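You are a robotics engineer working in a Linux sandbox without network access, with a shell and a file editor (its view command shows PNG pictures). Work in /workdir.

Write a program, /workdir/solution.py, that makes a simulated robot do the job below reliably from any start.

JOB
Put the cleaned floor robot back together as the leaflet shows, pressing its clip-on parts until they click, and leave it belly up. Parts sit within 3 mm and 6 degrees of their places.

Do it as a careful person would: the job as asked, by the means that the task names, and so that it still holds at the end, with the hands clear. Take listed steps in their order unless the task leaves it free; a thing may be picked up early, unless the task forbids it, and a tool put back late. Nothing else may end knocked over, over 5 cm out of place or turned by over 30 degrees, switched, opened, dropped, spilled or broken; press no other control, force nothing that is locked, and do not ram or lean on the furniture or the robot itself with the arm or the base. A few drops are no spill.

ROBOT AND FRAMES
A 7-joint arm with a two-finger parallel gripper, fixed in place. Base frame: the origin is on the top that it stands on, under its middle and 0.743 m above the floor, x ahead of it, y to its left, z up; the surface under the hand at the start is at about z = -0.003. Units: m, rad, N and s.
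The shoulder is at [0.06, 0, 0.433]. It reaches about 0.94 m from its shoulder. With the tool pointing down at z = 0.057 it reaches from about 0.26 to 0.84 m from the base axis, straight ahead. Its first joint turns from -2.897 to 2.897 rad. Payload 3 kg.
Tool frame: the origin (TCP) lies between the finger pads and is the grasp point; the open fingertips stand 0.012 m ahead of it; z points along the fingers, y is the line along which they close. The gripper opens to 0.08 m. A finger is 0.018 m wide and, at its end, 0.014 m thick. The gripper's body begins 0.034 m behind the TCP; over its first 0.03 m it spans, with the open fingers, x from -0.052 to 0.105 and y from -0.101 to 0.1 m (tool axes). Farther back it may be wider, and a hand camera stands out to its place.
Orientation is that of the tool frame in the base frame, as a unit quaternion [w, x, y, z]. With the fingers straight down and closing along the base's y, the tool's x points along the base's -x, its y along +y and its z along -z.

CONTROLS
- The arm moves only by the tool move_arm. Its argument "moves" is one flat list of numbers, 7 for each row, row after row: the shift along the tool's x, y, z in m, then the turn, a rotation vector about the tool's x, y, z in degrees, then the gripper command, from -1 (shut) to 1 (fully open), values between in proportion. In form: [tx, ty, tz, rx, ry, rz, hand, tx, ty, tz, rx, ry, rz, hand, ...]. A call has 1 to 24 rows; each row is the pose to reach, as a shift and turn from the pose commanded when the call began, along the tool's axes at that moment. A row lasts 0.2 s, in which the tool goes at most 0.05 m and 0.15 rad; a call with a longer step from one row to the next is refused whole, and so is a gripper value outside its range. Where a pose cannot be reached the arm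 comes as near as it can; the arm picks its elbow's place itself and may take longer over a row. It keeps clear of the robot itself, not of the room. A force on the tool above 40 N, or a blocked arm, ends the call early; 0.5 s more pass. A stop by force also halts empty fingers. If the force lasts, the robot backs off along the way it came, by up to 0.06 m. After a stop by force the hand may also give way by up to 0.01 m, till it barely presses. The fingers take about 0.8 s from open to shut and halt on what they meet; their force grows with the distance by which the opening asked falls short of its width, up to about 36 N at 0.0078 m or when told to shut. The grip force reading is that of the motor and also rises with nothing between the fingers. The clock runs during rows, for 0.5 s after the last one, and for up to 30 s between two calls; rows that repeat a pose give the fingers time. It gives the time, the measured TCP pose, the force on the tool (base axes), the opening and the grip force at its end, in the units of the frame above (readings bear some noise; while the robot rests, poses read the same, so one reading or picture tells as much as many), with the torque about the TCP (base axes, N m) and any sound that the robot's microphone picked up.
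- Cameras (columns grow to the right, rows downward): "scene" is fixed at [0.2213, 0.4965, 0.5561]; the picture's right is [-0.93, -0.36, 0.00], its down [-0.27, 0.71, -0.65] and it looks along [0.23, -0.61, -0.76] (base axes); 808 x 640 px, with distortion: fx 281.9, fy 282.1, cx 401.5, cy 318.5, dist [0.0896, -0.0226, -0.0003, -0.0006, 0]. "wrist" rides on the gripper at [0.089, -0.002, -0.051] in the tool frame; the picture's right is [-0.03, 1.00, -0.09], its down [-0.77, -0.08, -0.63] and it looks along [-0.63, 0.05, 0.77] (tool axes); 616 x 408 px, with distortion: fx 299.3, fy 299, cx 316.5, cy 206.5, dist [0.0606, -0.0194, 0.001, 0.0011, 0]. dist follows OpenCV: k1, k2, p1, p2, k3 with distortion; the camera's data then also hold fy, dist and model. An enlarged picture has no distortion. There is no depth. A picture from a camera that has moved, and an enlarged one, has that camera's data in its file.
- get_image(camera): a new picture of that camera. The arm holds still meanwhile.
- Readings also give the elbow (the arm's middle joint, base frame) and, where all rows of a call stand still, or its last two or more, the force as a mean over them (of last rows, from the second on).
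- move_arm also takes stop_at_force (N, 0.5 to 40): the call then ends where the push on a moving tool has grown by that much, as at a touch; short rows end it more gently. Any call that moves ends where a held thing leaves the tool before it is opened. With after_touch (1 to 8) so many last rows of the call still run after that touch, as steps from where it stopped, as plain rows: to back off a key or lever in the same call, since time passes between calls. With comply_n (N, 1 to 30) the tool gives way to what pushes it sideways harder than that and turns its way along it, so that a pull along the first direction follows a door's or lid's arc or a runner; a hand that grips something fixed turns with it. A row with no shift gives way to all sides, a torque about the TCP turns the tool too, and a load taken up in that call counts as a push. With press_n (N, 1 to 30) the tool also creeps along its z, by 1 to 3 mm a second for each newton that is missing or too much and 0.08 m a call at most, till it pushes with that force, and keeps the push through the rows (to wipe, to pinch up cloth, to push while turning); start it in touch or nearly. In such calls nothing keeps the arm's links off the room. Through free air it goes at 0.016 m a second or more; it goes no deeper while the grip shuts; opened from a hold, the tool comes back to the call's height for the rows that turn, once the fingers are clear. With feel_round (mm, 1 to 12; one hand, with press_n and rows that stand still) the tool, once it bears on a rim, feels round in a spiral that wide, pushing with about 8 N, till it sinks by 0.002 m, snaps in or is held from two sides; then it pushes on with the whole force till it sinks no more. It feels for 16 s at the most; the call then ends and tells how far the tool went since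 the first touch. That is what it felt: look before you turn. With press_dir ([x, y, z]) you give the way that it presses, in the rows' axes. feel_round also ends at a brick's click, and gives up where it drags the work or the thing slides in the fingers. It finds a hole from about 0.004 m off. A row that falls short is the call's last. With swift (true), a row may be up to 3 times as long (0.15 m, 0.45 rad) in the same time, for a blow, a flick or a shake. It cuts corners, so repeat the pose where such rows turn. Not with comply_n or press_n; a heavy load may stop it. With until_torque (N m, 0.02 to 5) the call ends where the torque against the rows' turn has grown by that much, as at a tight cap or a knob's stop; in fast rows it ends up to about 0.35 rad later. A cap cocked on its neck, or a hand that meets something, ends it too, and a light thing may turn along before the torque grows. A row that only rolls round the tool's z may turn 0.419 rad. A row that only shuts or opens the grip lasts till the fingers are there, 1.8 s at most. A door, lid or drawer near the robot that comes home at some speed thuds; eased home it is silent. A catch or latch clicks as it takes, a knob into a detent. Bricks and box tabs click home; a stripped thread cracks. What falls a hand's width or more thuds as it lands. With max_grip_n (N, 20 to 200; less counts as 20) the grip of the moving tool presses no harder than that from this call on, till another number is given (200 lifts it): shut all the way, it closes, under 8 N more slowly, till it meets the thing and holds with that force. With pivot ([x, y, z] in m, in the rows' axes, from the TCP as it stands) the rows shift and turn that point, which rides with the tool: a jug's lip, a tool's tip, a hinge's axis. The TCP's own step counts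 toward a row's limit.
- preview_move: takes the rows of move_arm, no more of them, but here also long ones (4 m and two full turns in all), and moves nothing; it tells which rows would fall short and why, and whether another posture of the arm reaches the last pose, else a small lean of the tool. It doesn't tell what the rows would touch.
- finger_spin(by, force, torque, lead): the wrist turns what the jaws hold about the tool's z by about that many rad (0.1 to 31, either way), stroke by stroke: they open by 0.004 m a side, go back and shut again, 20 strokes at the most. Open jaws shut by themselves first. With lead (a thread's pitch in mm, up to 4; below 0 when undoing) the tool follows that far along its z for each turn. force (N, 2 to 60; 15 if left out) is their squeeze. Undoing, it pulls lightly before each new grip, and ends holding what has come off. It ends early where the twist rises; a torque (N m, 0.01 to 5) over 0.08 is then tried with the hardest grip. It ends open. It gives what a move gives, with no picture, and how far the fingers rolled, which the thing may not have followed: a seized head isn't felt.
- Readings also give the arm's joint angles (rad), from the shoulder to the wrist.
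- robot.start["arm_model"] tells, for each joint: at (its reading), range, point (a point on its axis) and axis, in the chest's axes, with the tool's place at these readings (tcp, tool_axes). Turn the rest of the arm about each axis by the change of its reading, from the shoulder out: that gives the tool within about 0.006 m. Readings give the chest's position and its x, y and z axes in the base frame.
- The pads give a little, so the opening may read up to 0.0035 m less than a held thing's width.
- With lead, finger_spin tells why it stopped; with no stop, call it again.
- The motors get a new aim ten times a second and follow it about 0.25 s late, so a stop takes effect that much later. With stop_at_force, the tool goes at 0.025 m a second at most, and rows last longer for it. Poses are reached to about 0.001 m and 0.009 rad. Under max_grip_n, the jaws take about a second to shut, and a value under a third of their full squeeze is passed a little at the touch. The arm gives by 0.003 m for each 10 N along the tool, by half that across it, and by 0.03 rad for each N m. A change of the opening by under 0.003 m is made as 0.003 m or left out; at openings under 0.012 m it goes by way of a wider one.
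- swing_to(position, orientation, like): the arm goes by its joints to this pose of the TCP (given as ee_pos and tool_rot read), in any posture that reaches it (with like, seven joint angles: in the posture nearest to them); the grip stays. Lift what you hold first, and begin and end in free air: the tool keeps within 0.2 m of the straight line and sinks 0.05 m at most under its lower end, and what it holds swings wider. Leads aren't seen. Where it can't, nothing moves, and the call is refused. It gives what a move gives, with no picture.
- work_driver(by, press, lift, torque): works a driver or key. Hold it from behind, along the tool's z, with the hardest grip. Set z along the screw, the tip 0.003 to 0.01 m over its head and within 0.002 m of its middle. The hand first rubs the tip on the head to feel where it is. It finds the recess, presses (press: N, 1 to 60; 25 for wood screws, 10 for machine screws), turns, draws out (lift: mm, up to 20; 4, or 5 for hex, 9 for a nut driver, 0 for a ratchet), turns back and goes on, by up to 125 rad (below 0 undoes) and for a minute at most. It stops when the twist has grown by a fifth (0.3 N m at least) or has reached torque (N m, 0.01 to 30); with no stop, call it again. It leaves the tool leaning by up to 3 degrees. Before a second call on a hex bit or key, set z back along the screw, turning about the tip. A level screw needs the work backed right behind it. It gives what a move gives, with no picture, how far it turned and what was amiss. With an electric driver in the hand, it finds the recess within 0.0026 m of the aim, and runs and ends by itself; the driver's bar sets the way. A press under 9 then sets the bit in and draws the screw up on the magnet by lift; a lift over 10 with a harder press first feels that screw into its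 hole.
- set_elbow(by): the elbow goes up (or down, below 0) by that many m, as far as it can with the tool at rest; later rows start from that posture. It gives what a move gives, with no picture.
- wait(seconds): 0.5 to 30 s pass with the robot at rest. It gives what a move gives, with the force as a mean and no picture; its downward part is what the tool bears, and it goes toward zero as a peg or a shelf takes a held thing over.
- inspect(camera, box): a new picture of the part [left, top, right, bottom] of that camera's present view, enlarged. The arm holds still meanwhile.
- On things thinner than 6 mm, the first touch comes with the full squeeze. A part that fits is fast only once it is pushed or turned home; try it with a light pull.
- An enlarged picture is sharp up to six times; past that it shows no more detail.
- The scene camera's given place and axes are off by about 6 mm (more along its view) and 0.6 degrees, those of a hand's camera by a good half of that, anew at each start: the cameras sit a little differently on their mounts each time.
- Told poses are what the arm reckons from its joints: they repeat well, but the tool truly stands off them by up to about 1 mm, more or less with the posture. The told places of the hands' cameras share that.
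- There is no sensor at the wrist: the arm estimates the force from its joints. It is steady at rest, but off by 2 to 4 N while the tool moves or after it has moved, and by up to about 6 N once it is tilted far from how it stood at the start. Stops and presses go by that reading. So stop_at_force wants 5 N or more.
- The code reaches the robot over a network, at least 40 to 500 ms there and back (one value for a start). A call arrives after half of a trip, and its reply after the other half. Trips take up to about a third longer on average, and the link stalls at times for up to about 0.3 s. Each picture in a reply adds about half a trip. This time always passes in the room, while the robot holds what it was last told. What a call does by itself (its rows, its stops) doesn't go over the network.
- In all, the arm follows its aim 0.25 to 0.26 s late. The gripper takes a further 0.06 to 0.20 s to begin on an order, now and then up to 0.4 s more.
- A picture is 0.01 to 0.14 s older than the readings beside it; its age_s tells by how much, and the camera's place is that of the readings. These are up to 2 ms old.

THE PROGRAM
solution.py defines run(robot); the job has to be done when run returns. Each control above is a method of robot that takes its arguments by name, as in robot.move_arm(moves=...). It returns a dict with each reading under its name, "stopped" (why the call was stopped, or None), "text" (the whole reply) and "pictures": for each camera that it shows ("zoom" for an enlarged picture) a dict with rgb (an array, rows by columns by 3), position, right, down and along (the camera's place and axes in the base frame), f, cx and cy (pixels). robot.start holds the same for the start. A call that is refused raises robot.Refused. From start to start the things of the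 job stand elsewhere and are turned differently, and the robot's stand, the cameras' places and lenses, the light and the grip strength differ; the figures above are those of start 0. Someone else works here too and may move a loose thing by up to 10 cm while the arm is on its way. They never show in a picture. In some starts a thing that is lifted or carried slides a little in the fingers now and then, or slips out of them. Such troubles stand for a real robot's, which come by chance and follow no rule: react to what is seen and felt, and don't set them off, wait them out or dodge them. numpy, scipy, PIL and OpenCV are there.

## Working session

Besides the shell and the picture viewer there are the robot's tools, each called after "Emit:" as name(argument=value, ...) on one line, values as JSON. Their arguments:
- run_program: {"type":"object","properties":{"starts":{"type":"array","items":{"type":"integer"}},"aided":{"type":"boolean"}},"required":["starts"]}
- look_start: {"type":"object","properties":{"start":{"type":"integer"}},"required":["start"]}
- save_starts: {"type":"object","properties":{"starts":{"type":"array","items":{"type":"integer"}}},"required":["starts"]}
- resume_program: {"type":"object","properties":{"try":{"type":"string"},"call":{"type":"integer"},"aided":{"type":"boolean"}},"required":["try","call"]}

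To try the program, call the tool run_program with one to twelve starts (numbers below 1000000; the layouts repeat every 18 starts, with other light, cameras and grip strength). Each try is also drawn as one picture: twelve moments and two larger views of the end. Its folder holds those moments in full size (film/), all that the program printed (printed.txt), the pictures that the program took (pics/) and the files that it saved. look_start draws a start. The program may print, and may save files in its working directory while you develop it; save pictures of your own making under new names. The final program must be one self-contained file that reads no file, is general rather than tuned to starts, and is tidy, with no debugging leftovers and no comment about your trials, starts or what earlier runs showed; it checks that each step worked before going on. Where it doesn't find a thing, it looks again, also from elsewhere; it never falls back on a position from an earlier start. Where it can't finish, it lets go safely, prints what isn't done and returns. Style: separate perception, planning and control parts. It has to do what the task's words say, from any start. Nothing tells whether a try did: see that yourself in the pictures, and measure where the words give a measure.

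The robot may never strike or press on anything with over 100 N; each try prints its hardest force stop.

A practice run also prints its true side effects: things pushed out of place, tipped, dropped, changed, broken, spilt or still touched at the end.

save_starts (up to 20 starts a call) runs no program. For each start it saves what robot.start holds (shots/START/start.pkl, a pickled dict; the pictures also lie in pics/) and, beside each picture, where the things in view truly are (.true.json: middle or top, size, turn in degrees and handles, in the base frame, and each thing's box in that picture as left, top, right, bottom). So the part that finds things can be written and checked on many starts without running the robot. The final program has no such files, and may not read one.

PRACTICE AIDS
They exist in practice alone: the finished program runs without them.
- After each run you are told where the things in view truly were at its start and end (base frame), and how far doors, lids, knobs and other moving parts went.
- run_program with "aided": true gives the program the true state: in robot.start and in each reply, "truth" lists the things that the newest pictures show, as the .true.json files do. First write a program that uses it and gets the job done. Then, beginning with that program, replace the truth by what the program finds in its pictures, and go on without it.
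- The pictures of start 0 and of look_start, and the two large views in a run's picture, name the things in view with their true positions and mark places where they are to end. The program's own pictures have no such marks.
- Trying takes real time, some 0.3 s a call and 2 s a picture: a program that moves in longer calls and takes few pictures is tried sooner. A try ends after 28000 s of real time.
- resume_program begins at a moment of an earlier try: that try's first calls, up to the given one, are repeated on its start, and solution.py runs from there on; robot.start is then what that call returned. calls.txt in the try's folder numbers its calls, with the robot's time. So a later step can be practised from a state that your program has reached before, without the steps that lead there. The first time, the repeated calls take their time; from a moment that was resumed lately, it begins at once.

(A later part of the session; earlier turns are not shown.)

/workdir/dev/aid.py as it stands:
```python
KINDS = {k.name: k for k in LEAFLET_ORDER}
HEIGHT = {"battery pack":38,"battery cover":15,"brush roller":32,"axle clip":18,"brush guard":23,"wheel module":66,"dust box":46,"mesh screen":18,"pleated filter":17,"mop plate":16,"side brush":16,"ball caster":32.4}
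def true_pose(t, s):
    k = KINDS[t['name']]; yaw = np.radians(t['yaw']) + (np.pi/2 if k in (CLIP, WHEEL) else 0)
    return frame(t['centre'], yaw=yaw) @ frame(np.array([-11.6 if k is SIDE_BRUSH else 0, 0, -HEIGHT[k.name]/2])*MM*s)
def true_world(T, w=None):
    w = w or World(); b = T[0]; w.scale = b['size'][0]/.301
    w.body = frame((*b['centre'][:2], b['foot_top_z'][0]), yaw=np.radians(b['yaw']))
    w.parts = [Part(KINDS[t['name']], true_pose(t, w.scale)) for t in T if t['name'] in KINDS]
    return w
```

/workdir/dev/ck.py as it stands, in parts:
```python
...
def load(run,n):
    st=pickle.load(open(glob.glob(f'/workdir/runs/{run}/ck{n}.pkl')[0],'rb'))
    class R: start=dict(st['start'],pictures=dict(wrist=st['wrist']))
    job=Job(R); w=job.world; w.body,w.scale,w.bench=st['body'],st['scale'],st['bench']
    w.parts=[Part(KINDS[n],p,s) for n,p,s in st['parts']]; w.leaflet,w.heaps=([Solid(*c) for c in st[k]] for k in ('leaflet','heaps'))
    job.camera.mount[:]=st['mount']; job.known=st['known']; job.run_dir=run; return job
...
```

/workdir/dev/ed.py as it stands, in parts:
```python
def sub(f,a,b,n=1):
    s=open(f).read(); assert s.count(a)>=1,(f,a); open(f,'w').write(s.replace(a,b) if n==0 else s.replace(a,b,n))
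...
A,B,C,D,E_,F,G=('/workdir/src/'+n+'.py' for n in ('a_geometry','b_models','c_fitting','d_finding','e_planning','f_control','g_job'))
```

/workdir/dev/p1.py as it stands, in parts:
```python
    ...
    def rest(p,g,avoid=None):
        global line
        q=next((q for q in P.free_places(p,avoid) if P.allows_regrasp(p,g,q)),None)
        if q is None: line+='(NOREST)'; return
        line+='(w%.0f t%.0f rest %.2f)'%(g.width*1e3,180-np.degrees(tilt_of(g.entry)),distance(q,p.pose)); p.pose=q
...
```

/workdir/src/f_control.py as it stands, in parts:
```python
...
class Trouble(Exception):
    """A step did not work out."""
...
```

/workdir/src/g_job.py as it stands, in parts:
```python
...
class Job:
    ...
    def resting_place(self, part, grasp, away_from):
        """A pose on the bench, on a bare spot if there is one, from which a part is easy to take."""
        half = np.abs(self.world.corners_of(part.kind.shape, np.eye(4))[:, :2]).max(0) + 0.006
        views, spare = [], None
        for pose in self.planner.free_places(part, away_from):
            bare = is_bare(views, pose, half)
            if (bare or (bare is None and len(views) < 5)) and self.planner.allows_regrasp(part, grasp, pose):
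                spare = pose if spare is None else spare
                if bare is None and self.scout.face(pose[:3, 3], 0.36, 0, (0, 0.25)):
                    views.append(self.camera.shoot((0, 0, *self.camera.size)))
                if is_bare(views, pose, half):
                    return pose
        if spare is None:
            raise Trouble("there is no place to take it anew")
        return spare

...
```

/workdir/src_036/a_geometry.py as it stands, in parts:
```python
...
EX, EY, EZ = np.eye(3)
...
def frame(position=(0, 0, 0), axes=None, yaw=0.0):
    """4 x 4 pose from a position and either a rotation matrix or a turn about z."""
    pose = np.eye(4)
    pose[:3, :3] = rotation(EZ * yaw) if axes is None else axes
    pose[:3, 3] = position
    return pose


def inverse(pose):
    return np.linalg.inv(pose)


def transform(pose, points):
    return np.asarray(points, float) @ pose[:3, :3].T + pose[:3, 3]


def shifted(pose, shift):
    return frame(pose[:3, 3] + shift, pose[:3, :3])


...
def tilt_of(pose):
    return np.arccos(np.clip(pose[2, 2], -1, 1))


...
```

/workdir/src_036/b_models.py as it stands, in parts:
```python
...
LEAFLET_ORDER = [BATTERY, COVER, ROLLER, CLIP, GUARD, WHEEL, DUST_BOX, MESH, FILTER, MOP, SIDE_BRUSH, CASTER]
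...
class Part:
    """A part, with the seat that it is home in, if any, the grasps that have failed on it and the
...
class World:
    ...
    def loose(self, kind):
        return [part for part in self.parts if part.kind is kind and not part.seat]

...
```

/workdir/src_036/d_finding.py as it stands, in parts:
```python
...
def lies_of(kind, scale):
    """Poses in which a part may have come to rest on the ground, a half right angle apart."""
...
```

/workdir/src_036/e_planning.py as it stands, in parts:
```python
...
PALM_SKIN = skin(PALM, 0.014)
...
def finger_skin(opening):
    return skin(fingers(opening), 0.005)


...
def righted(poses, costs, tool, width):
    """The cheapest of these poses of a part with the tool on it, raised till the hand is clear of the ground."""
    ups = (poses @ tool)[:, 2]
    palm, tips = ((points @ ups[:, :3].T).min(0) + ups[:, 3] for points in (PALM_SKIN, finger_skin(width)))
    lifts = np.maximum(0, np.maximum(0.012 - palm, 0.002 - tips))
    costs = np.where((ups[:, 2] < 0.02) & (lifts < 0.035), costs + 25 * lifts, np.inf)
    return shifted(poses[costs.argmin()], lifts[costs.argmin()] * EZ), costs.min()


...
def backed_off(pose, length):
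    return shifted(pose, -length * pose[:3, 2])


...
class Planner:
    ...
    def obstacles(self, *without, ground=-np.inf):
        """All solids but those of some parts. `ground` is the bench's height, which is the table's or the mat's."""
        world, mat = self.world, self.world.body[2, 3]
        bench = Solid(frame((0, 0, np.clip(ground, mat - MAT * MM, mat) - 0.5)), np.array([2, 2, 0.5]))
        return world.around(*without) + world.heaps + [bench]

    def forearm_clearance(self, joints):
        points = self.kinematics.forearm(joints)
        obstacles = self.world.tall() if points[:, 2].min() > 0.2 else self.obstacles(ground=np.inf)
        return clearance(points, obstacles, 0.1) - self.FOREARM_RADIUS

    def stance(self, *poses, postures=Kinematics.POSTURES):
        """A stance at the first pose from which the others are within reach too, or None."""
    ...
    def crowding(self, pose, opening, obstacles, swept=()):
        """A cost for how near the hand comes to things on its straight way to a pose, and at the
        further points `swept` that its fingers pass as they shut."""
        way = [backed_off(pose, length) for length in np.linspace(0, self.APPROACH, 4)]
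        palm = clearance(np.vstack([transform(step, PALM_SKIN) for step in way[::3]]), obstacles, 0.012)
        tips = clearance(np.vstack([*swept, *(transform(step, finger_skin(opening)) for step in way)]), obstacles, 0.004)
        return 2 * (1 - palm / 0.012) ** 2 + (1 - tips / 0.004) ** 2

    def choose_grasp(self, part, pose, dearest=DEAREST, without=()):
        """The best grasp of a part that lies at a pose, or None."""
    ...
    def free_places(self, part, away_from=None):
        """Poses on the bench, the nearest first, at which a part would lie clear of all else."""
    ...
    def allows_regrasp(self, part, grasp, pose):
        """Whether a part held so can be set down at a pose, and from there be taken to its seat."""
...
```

```bash
cd /workdir && cat > dev/q132.py <<'E'
exec(open('/workdir/dev/ck.py').read())
import time
job=load('036_start132',1181); pl=job.planner; w=job.world
print([k for k in KINDS])
part=w.loose(KINDS['side brush'])[0]
print(part.pose, inverse(w.body)@part.pose)
g=pl.choose_grasp(part,part.pose); print(g)
print('tool now',part.pose@g.pose)
n=0; 
for pose in pl.free_places(part):
    tool = pose @ g.rest @ g.pose
    st = pl.stance(tool, shifted(tool, 0.03 * EZ), backed_off(tool, pl.APPROACH))
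    if n<14 or n%200==0: print(n,pose[:3,3],tool[:3,2], tool[2,3], bool(st), st and round(pl.forearm_clearance(st.joints),3), round(pl.crowding(tool, round(g.width + 0.008, 3), pl.obstacles(part)),2))
    n+=1
print(n)
E
python3 dev/q132.py
```

```text
['battery pack', 'battery cover', 'brush roller', 'axle clip', 'brush guard', 'wheel module', 'dust box', 'mesh screen', 'pleated filter', 'mop plate', 'side brush', 'ball caster']
[[ 0.297 -0.955 -0.004  0.392]
 [-0.955 -0.297  0.001  0.33 ]
 [-0.002  0.004 -1.     0.016]
 [ 0.     0.     0.     1.   ]] [[ 0.932  0.362 -0.001 -0.258]
 [ 0.362 -0.932 -0.004  0.009]
 [-0.002  0.004 -1.     0.016]
 [ 0.     0.     0.     1.   ]]
Grasp(entry=array([[-0.457, -0.866,  0.203, -0.013],
       [ 0.791, -0.5  , -0.352,  0.022],
       [ 0.407,  0.   ,  0.914, -0.001],
       [ 0.   ,  0.   ,  0.   ,  1.   ]]), pose=array([[-0.457, -0.866,  0.203, -0.013],
       [ 0.791, -0.5  , -0.352,  0.022],
       [ 0.407,  0.   ,  0.914, -0.001],
       [ 0.   ,  0.   ,  0.   ,  1.   ]]), width=np.float64(0.005), opening=np.float64(0.021), seats=False, cost=np.float64(4.576592038164857), rest=array([[ 0.836,  0.285,  0.47 ,  0.006],
       [ 0.285,  0.507, -0.814, -0.011],
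       [-0.47 ,  0.814,  0.342,  0.038],
       [ 0.   ,  0.   ,  0.   ,  1.   ]]), crowding=np.float64(0.13741915192652499))
tool now [[-0.893  0.22   0.393  0.368]
 [ 0.202  0.975 -0.088  0.335]
 [-0.403  0.    -0.915  0.017]
 [ 0.     0.     0.     1.   ]]
0 [0.4   0.325 0.   ] [-0.677 -0.733 -0.07 ] 0.06167641336330046 False None 0.0
1 [0.4   0.325 0.   ] [-0.953 -0.296 -0.07 ] 0.061676413363300445 False None 0.0
2 [0.4   0.325 0.   ] [-0.22  -0.973 -0.07 ] 0.06167641336330046 False None 0.44
3 [0.4   0.325 0.   ] [-0.973  0.22  -0.07 ] 0.06167641336330046 False None 4.34
4 [0.4   0.325 0.   ] [ 0.296 -0.953 -0.07 ] 0.06167641336330046 True 0.01 1.64
5 [0.4   0.325 0.   ] [-0.733  0.677 -0.07 ] 0.06167641336330046 False None 19.45
6 [0.4   0.325 0.   ] [ 0.733 -0.677 -0.07 ] 0.06167641336330046 True 0.01 3.88
7 [0.4   0.325 0.   ] [-0.296  0.953 -0.07 ] 0.06167641336330043 False None 25.32
8 [0.4   0.325 0.   ] [ 0.973 -0.22  -0.07 ] 0.06167641336330046 False None 0.22
9 [0.4   0.325 0.   ] [ 0.22   0.973 -0.07 ] 0.061676413363300445 False None 23.0
10 [0.4   0.325 0.   ] [ 0.953  0.296 -0.07 ] 0.06167641336330046 False None 20.37
11 [0.4   0.325 0.   ] [ 0.677  0.733 -0.07 ] 0.06167641336330046 False None 26.94
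12 [0.375 0.325 0.   ] [-0.677 -0.733 -0.07 ] 0.06167641336330046 False None 0.07
13 [0.375 0.325 0.   ] [-0.953 -0.296 -0.07 ] 0.061676413363300445 False None 0.0
200 [0.375 0.275 0.   ] [ 0.973 -0.22  -0.07 ] 0.06167641336330046 False None 26.76
400 [0.45 0.4  0.  ] [-0.953 -0.296 -0.07 ] 0.061676413363300445 False None 0.0
600 [0.275 0.325 0.   ] [ 0.22   0.973 -0.07 ] 0.061676413363300445 False None 26.7
800 [0.525 0.375 0.   ] [ 0.973 -0.22  -0.07 ] 0.06167641336330046 False None 2.92
1000 [0.55  0.325 0.   ] [ 0.296 -0.953 -0.07 ] 0.06167641336330046 False None 0.0
1200 [0.375 0.5   0.   ] [-0.677 -0.733 -0.07 ] 0.06167641336330046 False None 0.0
1400 [0.275 0.475 0.   ] [-0.733  0.677 -0.07 ] 0.06167641336330046 False None 4.31
1600 [0.575 0.425 0.   ] [-0.296  0.953 -0.07 ] 0.06167641336330043 False None 9.59
1800 [0.55 0.5  0.  ] [-0.973  0.22  -0.07 ] 0.06167641336330046 False None 0.0
2000 [ 0.475 -0.125  0.   ] [ 0.973 -0.22  -0.07 ] 0.06167641336330046 False None 28.11
2200 [ 0.475 -0.175  0.   ] [-0.296  0.953 -0.07 ] 0.06167641336330043 False None 7.76
2400 [ 0.475 -0.225  0.   ] [-0.973  0.22  -0.07 ] 0.06167641336330046 False None 0.0
2600 [ 0.375 -0.275  0.   ] [ 0.677  0.733 -0.07 ] 0.06167641336330046 True 0.01 0.0
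2800 [ 0.2   -0.275  0.   ] [-0.296  0.953 -0.07 ] 0.06167641336330043 True 0.01 0.0
3000 [ 0.25  -0.325  0.   ] [-0.973  0.22  -0.07 ] 0.06167641336330046 False None 0.0
3177
```

```bash
cd /workdir && sed -n 1,108p src/e_planning.py; cat dev/u1.py; cat dev/u3.py
```

```text
# ======================================================================================
# Planning: reach, clearance, routes, viewpoints and grasps
# ======================================================================================

FULL_OPENING = 0.08
TIP_AHEAD = 12 * MM
HOVER = 28.0
TURNING_COST = 3.5
DOWN = np.diag([-1.0, 1.0, -1.0])
PALM = [block((-22, 22), (-102, 102), (-50, -34)), block((-33, 33), (-102, 102), (-110, -50)),
        block((-53, -30), (-18, 18), (-88, -46)), block((72, 112), (-20, 20), (-88, -44)),
        block((30, 90), (-14, 14), (-115, -75)),
        Solid(frame((0, 0, -0.16)), np.array([0.055, 0.055, 0.05]), True)]


def fingers(opening):
    """The fingers in the tool frame: each is a tip and a shank that slants outward."""
    solids = []
    for side in (-1, 1):
        pad = frame((0, side * opening / 2, 0))
        shank = frame(np.array([0, side * 13.5, -21]) * MM, rotation(EX * side * 0.5))
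        solids += [block((-9, 9), (0, side * 14.5), (-9, 12)).placed(pad),
                   Solid(pad @ shank, np.array([10, 7.5, 16]) * MM)]
    return solids


PALM_SKIN = skin(PALM, 0.014)


@lru_cache(maxsize=None)
def finger_skin(opening):
    return skin(fingers(opening), 0.005)


class Kinematics:
    """Joint angles for poses of the tool, from the robot's own arm model. Besides the plain,
    elbow-up posture there are two with the wrist turned over, which reach close to the base."""
    PLAIN, POSTURES = 0.0, (0.0, 2.6, -2.6)
    EASE = np.array([1, 1, 0.5, 1, 0.3, 1, 1])

    def __init__(self, start):
        model = start["arm_model"]
        chest = frame(start["chest position"], np.array(start["chest axes"]).T)
        self.at = np.array(model["at"])
        self.points, self.axes = transform(chest, model["point"]), unit(model["axis"]) @ chest[:3, :3].T
        self.tool = chest @ frame(model["tcp"], np.array(model["tool_axes"]).T)
        self.shoulder = self.points[0] * (1, 1, 0)
        self.low, self.high = (np.array(model["range"]) + (0.1, -0.1)).T
        self.low[[1, 3]] = -0.6, 0.62
        self.middle_roll = -(self.low[6] + self.high[6]) / 2

    def chain(self, joints):
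        """The tool's pose, and a point and the axis of every joint."""
        turn, shift, points, axes = np.eye(3), np.zeros(3), [], []
        for point, axis, angle in zip(self.points, self.axes, joints - self.at):
            points.append(turn @ point + shift)
            axes.append(turn @ axis)
            turn = turn @ rotation(axis * angle)
            shift = points[-1] - turn @ point
        return frame(shift, turn) @ self.tool, np.array(points), np.array(axes)

    def solve(self, pose, posture=PLAIN):
        """Joint angles for a pose, or None if it is out of easy reach in that posture."""
        radius, azimuth, *_, roll = self.to_polar(pose)
        if posture and radius > 0.45:
            return None
        low, high = self.low.copy(), self.high.copy()
        play = 0.2 if posture else 0.8
        low[4], high[4] = posture - play, posture + play
        if posture:
            radius, roll = radius + 0.17, self.middle_roll + wrap(roll + posture - self.middle_roll)
        joints = np.array([azimuth, 1.6 * radius - 0.2, 0, 3.4 - 2.5 * radius, posture, 0.5 * (not posture), -roll])
        miss = np.inf
        for count in range(20):
            joints = np.clip(joints, low, high)
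            tool, points, axes = self.chain(joints)
            error = np.r_[pose[:3, 3] - tool[:3, 3], 0.3 * rotation_vector(pose[:3, :3] @ tool[:3, :3].T)]
            before, miss = miss, np.linalg.norm(error)
            if miss < MM:
                return joints
            if count > 4 and miss > 0.9 * before:
                break
            jacobian = np.r_[np.cross(axes, tool[:3, 3] - points).T, 0.3 * axes.T] * self.EASE
            step = self.EASE * (jacobian.T @ np.linalg.solve(jacobian @ jacobian.T + 1e-4 * np.eye(6), error))
            joints = joints + step * min(1, 0.5 / np.abs(step).max())
        return None

    def forearm(self, joints):
        """Middles of balls that enclose the links from the elbow to the hand, with the plate beside the wrist."""
        tool, points, axes = self.chain(joints)
        plate = points[5] + np.outer((0.062, 0.05), axes[5]) - np.outer((0, 0.09), axes[4])
        motor = transform(tool, np.outer((-0.19, -0.235), EZ))
        return np.vstack([np.linspace(points[3], points[5], 8), (points[5] + points[6]) / 2, plate, motor])

    def to_polar(self, pose):
        """The tool's radius, azimuth and height, its lean (two values) and its roll."""
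        x, y, z = pose[:3, 3] - self.shoulder
        azimuth = np.arctan2(y, x)
        axes = rotation(-EZ * azimuth) @ pose[:3, :3]
        lean = swing(-EZ, axes[:, 2])
        roll = yaw_of(rotation(-lean) @ axes @ DOWN)
        return np.array([np.hypot(x, y), azimuth, z, *lean[:2], self.middle_roll + wrap(roll - self.middle_roll)])

    def from_polar(self, polar):
        radius, azimuth, z, *lean, roll = polar
        turn = rotation(EZ * azimuth)
        return frame(self.shoulder + turn @ (radius, 0, z), turn @ rotation((*lean, 0)) @ rotation(EZ * roll) @ DOWN)

exec(open('dev/ck.py').read()); import time
ims=[]
for s in (41,44,49):
    n=int(glob.glob(f'runs/023_start{s}/ck*.pkl')[0].split('ck')[-1][:-4]); job=load(f'023_start{s}',n); w=job.world; w.parts=[]
    for i,(name,t,P,m,sc,b) in enumerate(pickle.load(open(f'runs/023_start{s}/toppled.pkl','rb'))):
        if len(P)<2 or (len(sys.argv)>1 and not re.search(sys.argv[1],f'{s}/{i} {name} t{t["tilt"]}')): continue
        k=KINDS[name]; V=[View(p,m) for p in P]; w.tumbled={k}; t0=time.time()
        for v in V: v.screens=[q.placed(job.camera.tool_pose(v)) for q in fingers(.08)+PALM[:2]]
        g=frame((t['centre'][0]+.01,t['centre'][1]-.008,t['foot_top_z'][0]+.005))
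        f=fit_tumbled(k,Chart(V[:1],g,(.13,.13),1.5*MM,w.tall()+w.hull()),V,g,sc,w.has_room)
        print(s,i,name,'true',t['tilt'],'fit',round(np.degrees(tilt_of(f.pose))),((w.core_of(k,f.pose)-t['centre'])*1e3).round(),round(merit(k,f,V),2),round(f.support,2),round(time.time()-t0),flush=True)
        ims+=draw(f)[:2]
grid(ims,6,(320,213))
exec(open('dev/ck.py').read()); import time
run='028_start62'; pm=pics_of(run); job=load(run,410); w=job.world; w.tumbled={MOP}
calls=[l.split() for l in open(f'/workdir/runs/{run}/calls.txt') if l[0].isdigit()]
ims=[]
for a,b in ((421,432),(506,517)):
    groups=[];cur=[]
    for n in range(a,b+1):
        if n in pm: cur.append(view(job,pm[n]))
        elif cur: groups.append(cur);cur=[]
    groups.append(cur); V=sum(groups,[]); print([len(g) for g in groups])
    # rough position: where the first view looks
    v=groups[0][0]; P=np.mean([g.pose[:3,3]+g.pose[:3,2]*(g.pose[2,3]-0.008)/-g.pose[2,2] for g in groups[0]],0)
    g=frame((*P[:2],w.body[2,3]-0.004)); t0=time.time()
    ch=Chart(groups[0],g,(.13,.13),1.5*MM,w.around())
    f=fit_tumbled(MOP,ch,V,g,w.scale,w.has_room)
    print(f.pose[:3,3],np.degrees(tilt_of(f.pose)),merit(MOP,f,V),f.support,f.evidence,time.time()-t0)
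    ims+=draw(f)[:6]
grid(ims,4,(400,266))
```

```bash
cd /workdir && cat src/f_control.py; cat dev/ed.py; ./knocks 036 | cut -c1-200 | head -40
```

```text
# ======================================================================================
# Control: the arm and its camera
# ======================================================================================

class Trouble(Exception):
    """A step did not work out."""


class Dropped(Trouble):
    """The held part left the fingers."""


class Lost(Exception):
    """The job cannot go on."""


class Arm:
    """Moves the tool. `goal` is the pose last commanded, `pose` the one last measured.
    `latched` counts the clicks heard, less the pops of parts coming off again."""
    ROW_TURN, CREEP, GIVE = 0.14, 0.7 * MM, 0.2 * MM

    def __init__(self, robot):
        self.robot, self.latched = robot, 0
        self._read(robot.start)
        self.goal, self.opening = self.pose, self.width

    def _read(self, reply):
        w, x, y, z = reply["tool_rot"]
        self.pose = frame(reply["ee_pos"], Rotation.from_quat((x, y, z, w)).as_matrix())
        self.joints, self.force = np.array(reply["joint angles"]), np.array(reply["contact_force"])
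        self.width, self.stopped = reply["width"], reply["stopped"]
        heard = str(reply.get("heard"))
        self.latched += heard.count("snap") + heard.count("click") - heard.count("pop")
        if self.stopped:
            self.goal = self.pose
        if "left the tool" in str(self.stopped):
            raise Dropped("it slipped out of the fingers")

    def swing(self, stance):
        """Goes to a stance by the joints. Returns False if the robot refuses to."""
        x, y, z, w = Rotation.from_matrix(stance.pose[:3, :3]).as_quat().tolist()
        try:
            self._read(self.robot.swing_to(position=stance.pose[:3, 3].tolist(), orientation=[w, x, y, z],
                                           like=stance.joints.tolist()))
        except self.robot.Refused:
            log("  refusal", str(__import__("sys").exc_info()[1])[:150])  # DEV
            return False
        if self.stopped:
            raise Trouble(f"a swing was stopped ({self.stopped})")
        if np.abs(self.joints - stance.joints).max() > 0.15: log("  posture", stance.joints, self.joints)  # DEV
        self.goal = stance.pose
        return True

    def follow(self, poses, **options):
        """Runs through poses, one row each. Returns whether it got to the end."""
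        hand = float(np.clip(2 * self.opening / FULL_OPENING - 1, -1, 1))
        for first in range(0, len(poses), 24):
            batch = poses[first:first + 24]
            steps = [inverse(self.goal) @ pose for pose in batch]
            rows = [[*step[:3, 3], *np.degrees(rotation_vector(step[:3, :3])), hand] for step in steps]
            self._read(self.robot.move_arm(moves=np.ravel(rows).tolist(), **options))
            if self.stopped:
                return False
            self.goal = self.pose if "press_n" in options else batch[-1]
        return True

    def move(self, target, step=0.03, **options):
        """Goes straight to a pose, by rows of at most `step`."""
        change = inverse(self.goal) @ target
        shift, turn = change[:3, 3], rotation_vector(change[:3, :3])
        count = int(max(np.linalg.norm(shift) / step, np.linalg.norm(turn) / self.ROW_TURN)) + 1
        shares = np.arange(1, count + 1) / count
        return self.follow([self.goal @ frame(shift * share, rotation(turn * share)) for share in shares], **options)

    def set_jaws(self, opening, **options):
        if opening != self.opening:
            self.opening = opening
            self.follow([self.goal] * 2, **options)

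    def bear_down(self, force):
        """Sinks slowly till something clicks or it pushes with a force, and then eases off.
        It yields to forces from the side, which would jam a part in its seat."""
        idle, latched = self.force, self.latched
        for _ in range(14):
            aside = np.clip(self.GIVE * (self.force - idle)[:2], -MM, MM)
            if not self.move(shifted(self.goal, (*aside, -3 * MM)), self.CREEP,
                             stop_at_force=float(np.clip(force - self.force[2], 5, force))):
                return
            log("  bears", self.force, (self.pose[:3, 3] - self.goal[:3, 3]) * 1e3)  # DEV
            if self.latched > latched or self.force[2] > force:
                break
        self.move(self.pose, 0.003)

    def feel_round(self):
        """Feels for an opening beneath what it holds, and then eases off."""
        down = (-self.goal[2, :3]).tolist()
        self.follow([self.goal] * 5, press_n=10, press_dir=down, feel_round=3)
        self.follow([self.goal] * 3, press_n=3, press_dir=down)


class Camera:
    """Takes undistorted, enlarged pictures with the camera on the hand."""

    def __init__(self, robot, arm):
        self.robot, self.arm = robot, arm
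        self.lens = robot.start["pictures"]["wrist"]
        self.size = np.array(self.lens["rgb"].shape[1::-1])
        self.in_tool = inverse(arm.pose) @ told_pose(self.lens)
        self.mount = np.eye(4)

    def shoot(self, box):
        picture = self.robot.inspect(camera="wrist", box=[int(edge) for edge in box])["pictures"]["zoom"]
        hand = [solid.placed(self.arm.pose) for solid in fingers(self.arm.width) + PALM[:2]]
        return View(picture, self.mount, hand)

    def tool_pose(self, view):
        """Where the tool was when a picture was taken."""
        return view.told @ inverse(self.in_tool)

    def pixels(self, points):
        """Where points lie in the camera's own, distorted picture."""
        local = transform(inverse(self.arm.pose @ self.in_tool @ self.mount), points)
        flat = np.clip(local[:, :2] / np.maximum(local[:, 2:], 0.01), -1.3, 1.3)
        square, lens = (flat ** 2).sum(1, keepdims=True), self.lens
        bulge = 1 + lens["dist"][0] * square + lens["dist"][1] * square ** 2
        return flat * bulge * lens["f"] + (lens["cx"], lens["cy"])

    def picture_of(self, points, margin=15, widest=450):
        """Views that between them cover these points, as far as the camera sees them."""
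        pixels = self.pixels(points)
        low = np.clip(pixels.min(0) - margin, 0, self.size - 60)
        high = np.clip(pixels.max(0) + margin, low + 60, self.size)
        counts = ((high - low) / self.size * self.size[0] / widest).astype(int) + 1
        columns, rows = (np.linspace(a, b, count + 1) for a, b, count in zip(low, high, counts))
        return [self.shoot((left, top, right, bottom))
                for top, bottom in zip(rows, rows[1:]) for left, right in zip(columns, columns[1:])]

    def panorama(self):
        """Four overlapping views of all that the camera sees."""
        width, height = self.size
        return [self.shoot((left * width, top * height, (left + 0.55) * width, (top + 0.55) * height))
                for top, left in product((0, 0.35), (0, 0.45))]


class Hand:
    """Takes, carries, presses and sets down parts. `held` is the pose of `load` in the tool frame."""
    GENTLE, FIRM, HARD = 12, 28, 36

    def __init__(self, arm, planner):
        self.arm, self.planner, self.world = arm, planner, planner.world
        self.load = self.held = self.gripped = None

    def travel(self, stance):
        """Goes through free air to a stance."""
        if stance is None:
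            raise Trouble("a pose is out of reach")
        load = self.load and skin(self.world.solids_of(self.load.kind.shape, self.held), 0.012)
        route = self.planner.route(self.arm.joints, stance, self.arm.width, load, self.load)
        if route is None:
            raise Trouble("there is no clear way")
        while route:
            if self.arm.swing(route[0]):
                route.pop(0)
            elif np.abs(route[0].joints - self.arm.joints).max() > 0.15:
                log("refused", self.arm.joints, route[0].joints)  # DEV
                route.insert(0, self.planner.stance_at((self.arm.joints + route[0].joints) / 2))
            elif not self.arm.move(route[0].pose) or distance(self.arm.pose, route.pop(0).pose) > 0.004:
                raise Trouble("the arm cannot go that way")

    def tool_for(self, pose):
        """The tool's pose that brings the load to a pose."""
        return pose @ inverse(self.held)

    def take(self, part, grasp):
        """From just above a part: grips and lifts it."""
        arm, world, planned = self.arm, self.world, part.pose @ grasp.entry
        foot = world.foot_of(part.kind, part.pose)
        tips = transform(planned, finger_skin(grasp.opening))[:, 2].min()
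        tool = backed_off(planned, np.clip(min(foot, world.body[2, 3]) + 1.5 * MM - tips, 0, 4 * MM))
        arm.set_jaws(grasp.opening)
        arm.move(backed_off(planned, self.planner.APPROACH))
        if not arm.move(tool, 0.005, stop_at_force=9):
            if distance(arm.pose, tool) > 0.006:
                raise Trouble("the fingers met something")
            arm.move(backed_off(arm.pose, MM))
        arm.set_jaws(0.0)
        log("gripped", arm.width, grasp.width, arm.force)  # DEV
        if not -0.0065 < arm.width - grasp.width < 0.004:
            raise Trouble("the jaws did not shut on it")
        self.load, self.held = part, shifted(inverse(grasp.pose), (inverse(arm.pose) @ planned)[:3, 3] * (1, 0, 1))
        self.gripped = arm.width
        arm.move(self.planner.lifted(tool, 0.03 + max(0.0, world.ground_under(part.pose) - foot), grasp.width), 0.01)

    def drag(self, part, start, end):
        """Sets shut fingertips on a part and draws it along from one pose of the tool to another."""
        arm, way = self.arm, end[:3, 3] - start[:3, 3]
        part.mishaps, part.drags = [], part.drags + 1
        self.travel(self.planner.stance(backed_off(start, self.planner.APPROACH), start, end))
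        arm.set_jaws(0.0)
        if arm.move(backed_off(start, 0.005), 0.005, stop_at_force=9) and not arm.move(shifted(start, -0.008 * EZ), 0.002, stop_at_force=6):
            arm.move(shifted(arm.goal, -2.5 * MM * EZ))
            log("drags", arm.force, inverse(start) @ arm.pose)  # DEV
            arm.move(shifted(arm.goal, way), 0.004, stop_at_force=self.GENTLE)
            part.pose = shifted(part.pose, 0.8 * (arm.pose - start)[:3, 3] * (1, 1, 0))
            log("dragged", part.kind.name, way, arm.force, inverse(end) @ arm.pose)  # DEV
        arm.move(backed_off(arm.goal, self.planner.APPROACH), 0.012)

    def check_grip(self):
        if self.arm.width < 0.3 * self.gripped:
            raise Dropped("the jaws are empty")

    def release(self, back=Planner.APPROACH):
        arm, self.load = self.arm, None
        arm.set_jaws(min(max(arm.width + 0.007, 0.013), FULL_OPENING))
        arm.move(backed_off(arm.goal, back), 0.012)

    def set_down(self, pose):
        """Lowers the load to a pose till it touches or the hand nearly does, and lets go."""
        arm, tool = self.arm, self.tool_for(pose)
        room = transform(tool, PALM_SKIN)[:, 2].min() - self.world.ground_under(pose) - 0.006
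        if distance(arm.pose, tool) > 0.05 or angle_between(arm.pose, tool) > 0.2:
            self.travel(self.planner.stance(self.planner.lifted(tool, 0.03, arm.width), tool))
        if arm.move(shifted(tool, 0.004 * EZ), 0.005, stop_at_force=6):
            arm.move(shifted(tool, -min(room, 0.014) * EZ), 0.0015, stop_at_force=6)
        log("set down", inverse(tool) @ arm.pose, arm.force)  # DEV
        self.load.pose = arm.pose @ self.held
        self.release()

    def lower_into(self, seat):
        """From above a seat: lowers the load as far as the fingers can follow, and presses it if that is
        all the way. Returns whether it went in, and whether it did so smoothly."""
        arm, world, kind, latched = self.arm, self.world, self.load.kind, self.arm.latched
        lowest = deepest(kind, inverse(self.held), arm.width, world.scale)
        inside, smooth = max(kind.entry - 5, lowest), True
        at_catch, past_rim = sorted((inside, kind.home + 2))

        def sink_to(height, step, **options):
            return arm.move(self.tool_for(world.in_seat(seat, height)), step, **options)

        def above(height):
            log("  at", world.height_of(arm.pose @ self.held), "for", height, arm.force)  # DEV
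            return world.height_of(arm.pose @ self.held) > height + 2 and arm.latched == latched

        if not sink_to(max(kind.entry + 3, lowest), 0.005, stop_at_force=10):
            return False, False
        sink_to(inside, 0.001)
        if inside < kind.entry - 3.5 and above(past_rim):
            arm.feel_round()
            smooth = False
            if above(past_rim):
                return False, False
        way_left = world.height_of(arm.goal @ self.held) - lowest
        if way_left > 1:
            arm.move(shifted(arm.goal, -way_left * MM * world.scale * EZ), 0.003, stop_at_force=self.GENTLE)
        if not kind.clicks or lowest > kind.home + 1:
            return True, smooth
        arm.bear_down(self.FIRM)
        if above(at_catch):
            arm.feel_round()
            arm.bear_down(self.FIRM)
        return not above(at_catch), arm.latched > latched

    def twist_to(self, seat):
        """Turns a load that sits on a peg to the angle of its seat."""
        askew = wrap(yaw_of(inverse(self.world.in_seat(seat, 0)) @ self.arm.pose @ self.held))
        log("askew", np.degrees(askew))  # DEV
        if abs(askew) > 0.035:
            self.arm.move(self.arm.pose @ frame(yaw=askew))

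    def push(self, part, seat, force):
        """Presses a part in its seat with the fingertips. Returns the height at which it then sits."""
        arm, world, kind = self.arm, self.world, part.kind
        tool = self.planner.choose_push(part, seat, arm.joints)
        if tool is None:
            raise Trouble("the fingers cannot get at it")
        lowest = world.in_seat(seat, kind.home) @ tool
        self.travel(self.planner.stance(backed_off(part.pose @ tool, 0.01), lowest))
        arm.set_jaws(kind.push.width * MM * world.scale)
        if not arm.move(backed_off(lowest, -0.006), 0.003, stop_at_force=7):
            arm.bear_down(force)
        height = world.height_of(arm.pose @ inverse(tool))
        log("pushed", kind.name, height - kind.home, arm.force)  # DEV
        part.pose = world.in_seat(seat, max(height, kind.home))
        arm.move(backed_off(arm.goal, 0.03), 0.015)
        return height


def sub(f,a,b,n=1):
    s=open(f).read(); assert s.count(a)>=1,(f,a); open(f,'w').write(s.replace(a,b) if n==0 else s.replace(a,b,n))
def span(f,a,b,new):
    s=open(f).read(); i=s.index(a); j=s.index(b,i+1) if b else len(s); open(f,'w').write(s[:i]+new+s[j:])
A,B,C,D,E_,F,G=('/workdir/src/'+n+'.py' for n in ('a_geometry','b_models','c_fitting','d_finding','e_planning','f_control','g_job'))
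036_start127 933 mesh screen examined : filter 15
036_start131 600 mesh screen examined : filter 34
036_start133 326 brush roller release : body 25, pack 24, cover 24
036_start133 328 brush roller release : body 27, pack 27, cover 27
036_start134 120 battery pack confirm : brush 15
```

```bash
cd /workdir && cat > /tmp/e.py <<'E'
exec(open('/workdir/dev/ed.py').read())
sub(E_,'''    palm, tips = ((points @ ups[:, :3].T).min(0) + ups[:, 3] for points in (PALM_SKIN, finger_skin(width)))
    lifts = np.maximum(0, np.maximum(0.012 - palm, 0.002 - tips))
''','''    wrist, palm, tips = ((points @ ups[:, :3].T).min(0) + ups[:, 3] for points in (WRIST, PALM_SKIN, finger_skin(width)))
    lifts = np.max([0.088 - wrist, 0.012 - palm, 0.002 - tips], 0, initial=0)
''')
sub(E_,'''        motor = transform(tool, np.outer((-0.19, -0.235), EZ))
        return np.vstack([np.linspace(points[3], points[5], 8), (points[5] + points[6]) / 2, plate, motor])''',
'''        return np.vstack([np.linspace(points[3], points[5], 8), (points[5] + points[6]) / 2, plate, transform(tool, WRIST)])''')
sub(E_,'''np.array([0.055, 0.055, 0.05]), True)]
''','''np.array([0.055, 0.055, 0.05]), True)]
WRIST = np.outer((-0.19, -0.235), EZ)
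''')
sub(G,'''        if spare is None:
            raise Trouble("there is no place''','''        if spare is None:
            part.mishaps.append(grasp)
            raise Trouble("there is no place''')
E
python3 /tmp/e.py; grep -n "def lies_of" -A22 src/*.py
cat > dev/q2.py <<'E'
exec(open('/workdir/dev/ck.py').read())
import time
job=load('036_start132',1181); pl=job.planner; w=job.world
part=w.loose(KINDS['side brush'])[0]
def trial(part,label):
    t0=time.time()
    g=pl.choose_grasp(part,part.pose)
    if g is None: print(label,'NO GRASP'); return
    n=None
    for i,pose in enumerate(pl.free_places(part)):
        if pl.allows_regrasp(part,g,pose): n=i; break
    t=g.rest@g.pose
    print(label,'tilt',round(np.degrees(tilt_of(part.pose))),'cost',round(g.cost,2),'rest tilt',round(np.degrees(tilt_of(g.rest))),'toolz',round(t[2,2],2),round(t[2,3],3),'place',n,round(time.time()-t0),flush=True)
trial(part,'real')
xy=part.pose[:2,3]+(0.0,0.04)
for k in LEAFLET_ORDER:
    for lie in lies_of(k,w.scale):
        if tilt_of(lie)<0.3: continue
        w.parts=[p for p in w.parts if p.seat]
        p=Part(k,frame((*xy,w.body[2,3]),yaw=0.7)@lie); w.parts.append(p); trial(p,k.name)
E
timeout 560 python3 dev/q2.py
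```

```text
src/d_finding.py:96:def lies_of(kind, scale):
src/d_finding.py-97-    """Poses in which a part may have come to rest on the ground, a half right angle apart."""
src/d_finding.py-98-    lies = [UPRIGHT]
src/d_finding.py-99-    for x, y, z in product((-1, 0, 1), repeat=3):
src/d_finding.py-100-        distinct = (x, y) >= (0, 0) if kind.period == np.pi else y == 0
src/d_finding.py-101-        if distinct and (x or y or z < 0) and (kind is not ROLLER or (y == 0 and z > 0)):
src/d_finding.py-102-            axes = rotation(swing(unit((x, y + 1e-6, z)), EZ))
src/d_finding.py-103-            lies.append(frame(-scale * np.r_[(axes @ kind.shape.core)[:2], (kind.shape.extent @ axes[2]).min()], axes))
src/d_finding.py-104-    return lies
src/d_finding.py-105-
src/d_finding.py-106-
src/d_finding.py-107-def fit_loosely(kind, views, pose, scale, reaches, screens):
src/d_finding.py-108-    """A fit in which a part may turn about its core every way that shows."""
src/d_finding.py-109-    shows = (1, 1, 1, kind is not ROLLER, 1, kind is not CASTER)
src/d_finding.py-110-    return fit_shape(kind.shape, views, pose, scale, np.multiply(TUMBLED, shows), reaches, screens,
src/d_finding.py-111-                     pivot=pose @ frame(kind.shape.core * scale))
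src/d_finding.py-112-
src/d_finding.py-113-
src/d_finding.py-114-def sightings(kind, chart, scale, has_room, lies=(UPRIGHT,)):
src/d_finding.py-115-    """Poses at which the chart may show a part of this kind, with merits, likely ones first."""
src/d_finding.py-116-    for lie in lies:
src/d_finding.py-117-        yaws = (0, kind.period if abs(lie[2, 2]) > 0.99 else 2 * np.pi)
src/d_finding.py-118-        poses = [pose for pose in chart.candidates(kind.shape, scale, yaws, 80, lie) if has_room(kind, pose)][:40]
real tilt 180 cost 4.9 rest tilt 70 toolz -0.07 0.075 place 4 5
battery pack tilt 180 cost 4.8 rest tilt 90 toolz -0.74 0.062 place None 252
battery pack tilt 135 cost 4.22 rest tilt 30 toolz -0.21 0.054 place None 120
```

```bash
cd /workdir && python3 - <<'E'
s=open('dev/q2.py').read()
s=s.replace("for k in LEAFLET_ORDER:","seated=[p for p in w.parts if p.seat]\nfor k in LEAFLET_ORDER[int(sys.argv[1])::2]:").replace("w.parts=[p for p in w.parts if p.seat]","w.parts=[p for p in seated if LEAFLET_ORDER.index(p.kind)<LEAFLET_ORDER.index(k)]")
open('dev/q2.py','w').write(s)
E
(timeout 570 python3 dev/q2.py 0 > o1.txt 2>&1 &  timeout 570 python3 dev/q2.py 1 > o2.txt 2>&1; wait); cat o1.txt o2.txt | cut -c1-100
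```

```text
real tilt 180 cost 4.9 rest tilt 70 toolz -0.07 0.075 place 4 5
battery pack tilt 180 cost 4.8 rest tilt 90 toolz -0.74 0.062 place 0 3
battery pack tilt 135 cost 4.22 rest tilt 30 toolz -0.21 0.054 place 0 0
battery pack tilt 90 cost 3.69 rest tilt 20 toolz -0.88 0.035 place 2 0
battery pack tilt 45 cost 0.14 rest tilt 0 toolz -1.0 0.035 place 0 0
battery pack tilt 125 cost 3.79 rest tilt 30 toolz -0.41 0.042 place 0 0
battery pack tilt 90 cost 3.81 rest tilt 20 toolz -0.44 0.048 place 0 0
battery pack tilt 55 cost 1.25 rest tilt 0 toolz -1.0 0.035 place 0 0
battery pack tilt 135 cost 3.76 rest tilt 40 toolz -0.17 0.059 place 5 0
battery pack tilt 90 cost 3.6 rest tilt 10 toolz -0.47 0.037 place 4 0
battery pack tilt 45 cost 1.53 rest tilt 0 toolz -0.87 0.038 place 0 0
battery pack tilt 125 cost 3.79 rest tilt 30 toolz -0.41 0.042 place 8 0
battery pack tilt 90 cost 3.81 rest tilt 20 toolz -0.44 0.048 place 0 0
battery pack tilt 55 cost 1.56 rest tilt 0 toolz -0.87 0.038 place 0 0
brush roller tilt 45 cost 0.88 rest tilt 0 toolz -1.0 0.02 place 24 0
brush guard tilt 180 cost 3.86 rest tilt 60 toolz -0.1 0.124 place 1 3
brush guard tilt 135 cost 4.59 rest tilt 90 toolz 0.0 0.135 place 52 1
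brush guard tilt 90 cost 4.33 rest tilt 90 toolz -0.41 0.136 place 3 0
brush guard tilt 45 cost 0.04 rest tilt 0 toolz -1.0 0.025 place 0 0
brush guard tilt 125 cost 3.7 rest tilt 20 toolz -0.24 0.053 place 0 0
brush guard tilt 90 cost 3.64 rest tilt 10 toolz -0.64 0.03 place 13 0
brush guard tilt 55 cost 1.19 rest tilt 0 toolz -0.98 0.027 place 1 0
brush guard tilt 135 cost 3.76 rest tilt 40 toolz -0.17 0.094 place 5 0
brush guard tilt 90 cost 3.65 rest tilt 20 toolz -0.24 0.053 place 106 1
brush guard tilt 45 cost 1.53 rest tilt 0 toolz -0.87 0.028 place 0 0
brush guard tilt 125 cost 3.7 rest tilt 20 toolz -0.24 0.053 place 10 0
brush guard tilt 90 cost 3.64 rest tilt 10 toolz -0.64 0.03 place 14 0
brush guard tilt 55 cost 0.87 rest tilt 0 toolz -1.0 0.025 place 0 0
dust box tilt 180 cost 4.08 rest tilt 60 toolz -0.1 0.087 place 4 3
dust box tilt 135 cost 5.63 rest tilt 90 toolz -0.17 0.115 place 7 0
dust box tilt 90 cost 4.33 rest tilt 90 toolz -0.41 0.103 place 3 0
dust box tilt 45 cost 1.36 rest tilt 0 toolz -1.0 0.041 place 0 0
dust box tilt 125 cost 3.65 rest tilt 10 toolz -0.28 0.051 place 0 0
dust box tilt 90 cost 3.59 rest tilt 0 toolz -0.5 0.036 place 2 0
dust box tilt 55 cost 1.22 rest tilt 0 toolz -0.98 0.043 place 0 0
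dust box tilt 135 cost 3.76 rest tilt 40 toolz -0.17 0.068 place 5 0
dust box tilt 90 cost 3.6 rest tilt 10 toolz -0.28 0.051 place 10 0
dust box tilt 45 cost 1.53 rest tilt 0 toolz -0.87 0.044 place 0 0
dust box tilt 125 cost 3.71 rest tilt 20 toolz -0.44 0.042 place 2 0
dust box tilt 90 cost 3.6 rest tilt 0 toolz -0.5 0.036 place 0 0
dust box tilt 55 cost 1.33 rest tilt 0 toolz -1.0 0.041 place 3 0
pleated filter tilt 180 cost 5.7 rest tilt 80 toolz -0.03 0.088 place 5 2
pleated filter NO GRASP
pleated filter tilt 90 cost 4.33 rest tilt 90 toolz -0.59 0.095 place 3 0
pleated filter NO GRASP
pleated filter tilt 125 cost 3.71 rest tilt 20 toolz -0.44 0.042 place 0 0
pleated filter tilt 90 cost 3.64 rest tilt 10 toolz -0.64 0.028 place 0 0
pleated filter tilt 55 cost 1.26 rest tilt 0 toolz -1.0 0.018 place 0 0
pleated filter tilt 135 cost 3.76 rest tilt 40 toolz -0.17 0.067 place 5 0
pleated filter tilt 90 cost 3.65 rest tilt 20 toolz -0.44 0.042 place 4 0
pleated filter tilt 45 cost 1.53 rest tilt 0 toolz -0.87 0.021 place 0 0
pleated filter tilt 125 cost 3.75 rest tilt 30 toolz -0.21 0.055 place 10 0
pleated filter tilt 90 cost 3.64 rest tilt 10 toolz -0.64 0.028 place 0 0
pleated filter tilt 55 cost 1.51 rest tilt 0 toolz -0.98 0.019 place 0 0
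side brush tilt 135 cost 4.01 rest tilt 50 toolz -0.83 0.049 place 0 0
side brush tilt 90 cost 3.8 rest tilt 10 toolz -0.9 0.022 place 0 0
side brush tilt 45 cost 0.1 rest tilt 0 toolz -1.0 0.021 place 0 0
side brush tilt 180 cost 5.12 rest tilt 70 toolz -0.07 0.075 place 9 0
side brush tilt 135 cost 3.96 rest tilt 60 toolz -0.5 0.046 place 3 0
side brush tilt 90 cost 3.75 rest tilt 40 toolz -0.56 0.033 place 2 0
side brush tilt 45 cost 1.63 rest tilt 0 toolz -0.87 0.023 place 0 1
real tilt 180 cost 4.9 rest tilt 70 toolz -0.07 0.075 place 4 5
battery cover tilt 180 cost 4.1 rest tilt 70 toolz -0.07 0.079 place 4 2
battery cover tilt 135 cost 6.27 rest tilt 90 toolz -0.34 0.102 place 3 0
battery cover tilt 90 cost 4.33 rest tilt 90 toolz -0.59 0.082 place 3 0
battery cover tilt 45 cost 0.14 rest tilt 0 toolz -1.0 0.017 place 0 0
battery cover tilt 125 cost 3.76 rest tilt 30 toolz -0.41 0.043 place 0 0
battery cover tilt 90 cost 3.64 rest tilt 10 toolz -0.79 0.017 place 0 0
battery cover tilt 55 cost 0.61 rest tilt 0 toolz -1.0 0.017 place 0 0
battery cover tilt 135 cost 3.8 rest tilt 40 toolz -0.17 0.056 place 5 0
battery cover tilt 90 cost 3.65 rest tilt 20 toolz -0.62 0.031 place 2 0
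battery cover tilt 45 cost 1.53 rest tilt 0 toolz -0.87 0.02 place 0 0
battery cover tilt 125 cost 3.75 rest tilt 30 toolz -0.41 0.043 place 8 0
battery cover tilt 90 cost 3.69 rest tilt 20 toolz -0.62 0.031 place 0 0
battery cover tilt 55 cost 1.43 rest tilt 0 toolz -0.94 0.019 place 0 0
axle clip tilt 180 cost 5.08 rest tilt 110 toolz -0.69 0.019 place 0 3
axle clip tilt 135 cost 4.88 rest tilt 70 toolz -0.79 0.018 place 0 1
axle clip tilt 90 cost 3.87 rest tilt 30 toolz -0.74 0.021 place 0 0
axle clip tilt 45 cost 0.15 rest tilt 0 toolz -1.0 0.02 place 0 0
axle clip NO GRASP
axle clip NO GRASP
axle clip tilt 55 cost 5.96 rest tilt 0 toolz -0.77 0.02 place 0 1
axle clip tilt 135 cost 4.57 rest tilt 40 toolz -0.17 0.056 place 5 0
axle clip tilt 90 cost 3.7 rest tilt 30 toolz -0.74 0.018 place 0 0
axle clip tilt 45 cost 1.63 rest tilt 0 toolz -0.87 0.02 place 0 0
axle clip NO GRASP
axle clip NO GRASP
axle clip tilt 55 cost 5.96 rest tilt 0 toolz -0.77 0.02 place 0 1
wheel module tilt 180 cost 4.75 rest tilt 80 toolz -0.62 0.073 place 0 2
wheel module tilt 135 cost 6.64 rest tilt 100 toolz -0.17 0.073 place 5 0
wheel module tilt 90 cost 4.39 rest tilt 90 toolz -0.37 0.044 place 0 0
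wheel module tilt 45 cost 0.51 rest tilt 0 toolz -1.0 0.059 place 0 0
wheel module tilt 125 cost 3.75 rest tilt 30 toolz -0.21 0.061 place 0 0
wheel module tilt 90 cost 3.75 rest tilt 20 toolz -0.24 0.053 place 2 0
wheel module tilt 55 cost 1.22 rest tilt 0 toolz -0.98 0.06 place 0 0
wheel module tilt 135 cost 3.76 rest tilt 40 toolz -0.17 0.067 place 5 0
wheel module tilt 90 cost 3.6 rest tilt 10 toolz -0.47 0.043 place 0 0
wheel module tilt 45 cost 1.53 rest tilt 0 toolz -0.87 0.061 place 0 0
wheel module tilt 125 cost 3.75 rest tilt 30 toolz -0.21 0.061 place 2 0
wheel module tilt 90 cost 3.74 rest tilt 20 toolz -0.24 0.053 place 8 0
wheel module tilt 55 cost 1.56 rest tilt 0 toolz -0.87 0.061 place 0 0
mesh screen tilt 180 cost 4.1 rest tilt 70 toolz -0.47 0.09 place 0 2
mesh screen NO GRASP
mesh screen tilt 90 cost 4.33 rest tilt 90 toolz -0.59 0.091 place 3 0
mesh screen tilt 45 cost 0.04 rest tilt 0 toolz -1.0 0.019 place 0 0
mesh screen tilt 125 cost 3.76 rest tilt 30 toolz -0.41 0.047 place 0 0
mesh screen tilt 90 cost 3.64 rest tilt 10 toolz -0.79 0.019 place 0 0
mesh screen tilt 55 cost 0.99 rest tilt 0 toolz -1.0 0.019 place 0 0
mesh screen tilt 135 cost 3.76 rest tilt 40 toolz -0.17 0.059 place 5 0
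mesh screen tilt 90 cost 3.65 rest tilt 20 toolz -0.62 0.034 place 2 0
mesh screen tilt 45 cost 1.63 rest tilt 0 toolz -0.87 0.022 place 0 0
mesh screen tilt 125 cost 3.75 rest tilt 30 toolz -0.41 0.047 place 8 0
mesh screen tilt 90 cost 3.69 rest tilt 20 toolz -0.62 0.034 place 0 0
mesh screen tilt 55 cost 1.66 rest tilt 0 toolz -0.87 0.022 place 0 0
mop plate tilt 180 cost 4.06 rest tilt 60 toolz -0.1 0.144 place 1 2
mop plate NO GRASP
mop plate tilt 90 cost 4.33 rest tilt 90 toolz -0.41 0.171 place 3 0
mop plate NO GRASP
mop plate tilt 125 cost 3.7 rest tilt 20 toolz -0.24 0.063 place 2 0
mop plate tilt 90 cost 3.64 rest tilt 10 toolz -0.47 0.041 place 4 0
mop plate tilt 55 cost 0.07 rest tilt 0 toolz -1.0 0.016 place 5 0
mop plate tilt 135 cost 3.71 rest tilt 30 toolz 0.0 0.094 place 5 0
mop plate tilt 90 cost 3.6 rest tilt 10 toolz -0.64 0.036 place 16 0
mop plate tilt 45 cost 1.56 rest tilt 0 toolz -0.94 0.018 place 5 0
mop plate tilt 125 cost 3.7 rest tilt 20 toolz -0.24 0.063 place 11 0
mop plate tilt 90 cost 3.64 rest tilt 10 toolz -0.47 0.041 place 10 0
mop plate tilt 55 cost 1.33 rest tilt 0 toolz -1.0 0.016 place 3 0
ball caster tilt 135 cost 4.66 rest tilt 60 toolz -0.91 0.017 place 0 3
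ball caster tilt 90 cost 3.76 rest tilt 20 toolz -0.88 0.026 place 0 0
ball caster tilt 45 cost 0.1 rest tilt 0 toolz -1.0 0.026 place 0 1
ball caster tilt 180 cost 4.91 rest tilt 110 toolz -0.93 0.02 place 0 1
ball caster tilt 135 cost 4.75 rest tilt 80 toolz -0.77 0.018 place 3 0
ball caster tilt 90 cost 3.8 rest tilt 20 toolz -0.62 0.025 place 0 1
ball caster tilt 45 cost 1.63 rest tilt 0 toolz -0.87 0.029 place 0 1
```

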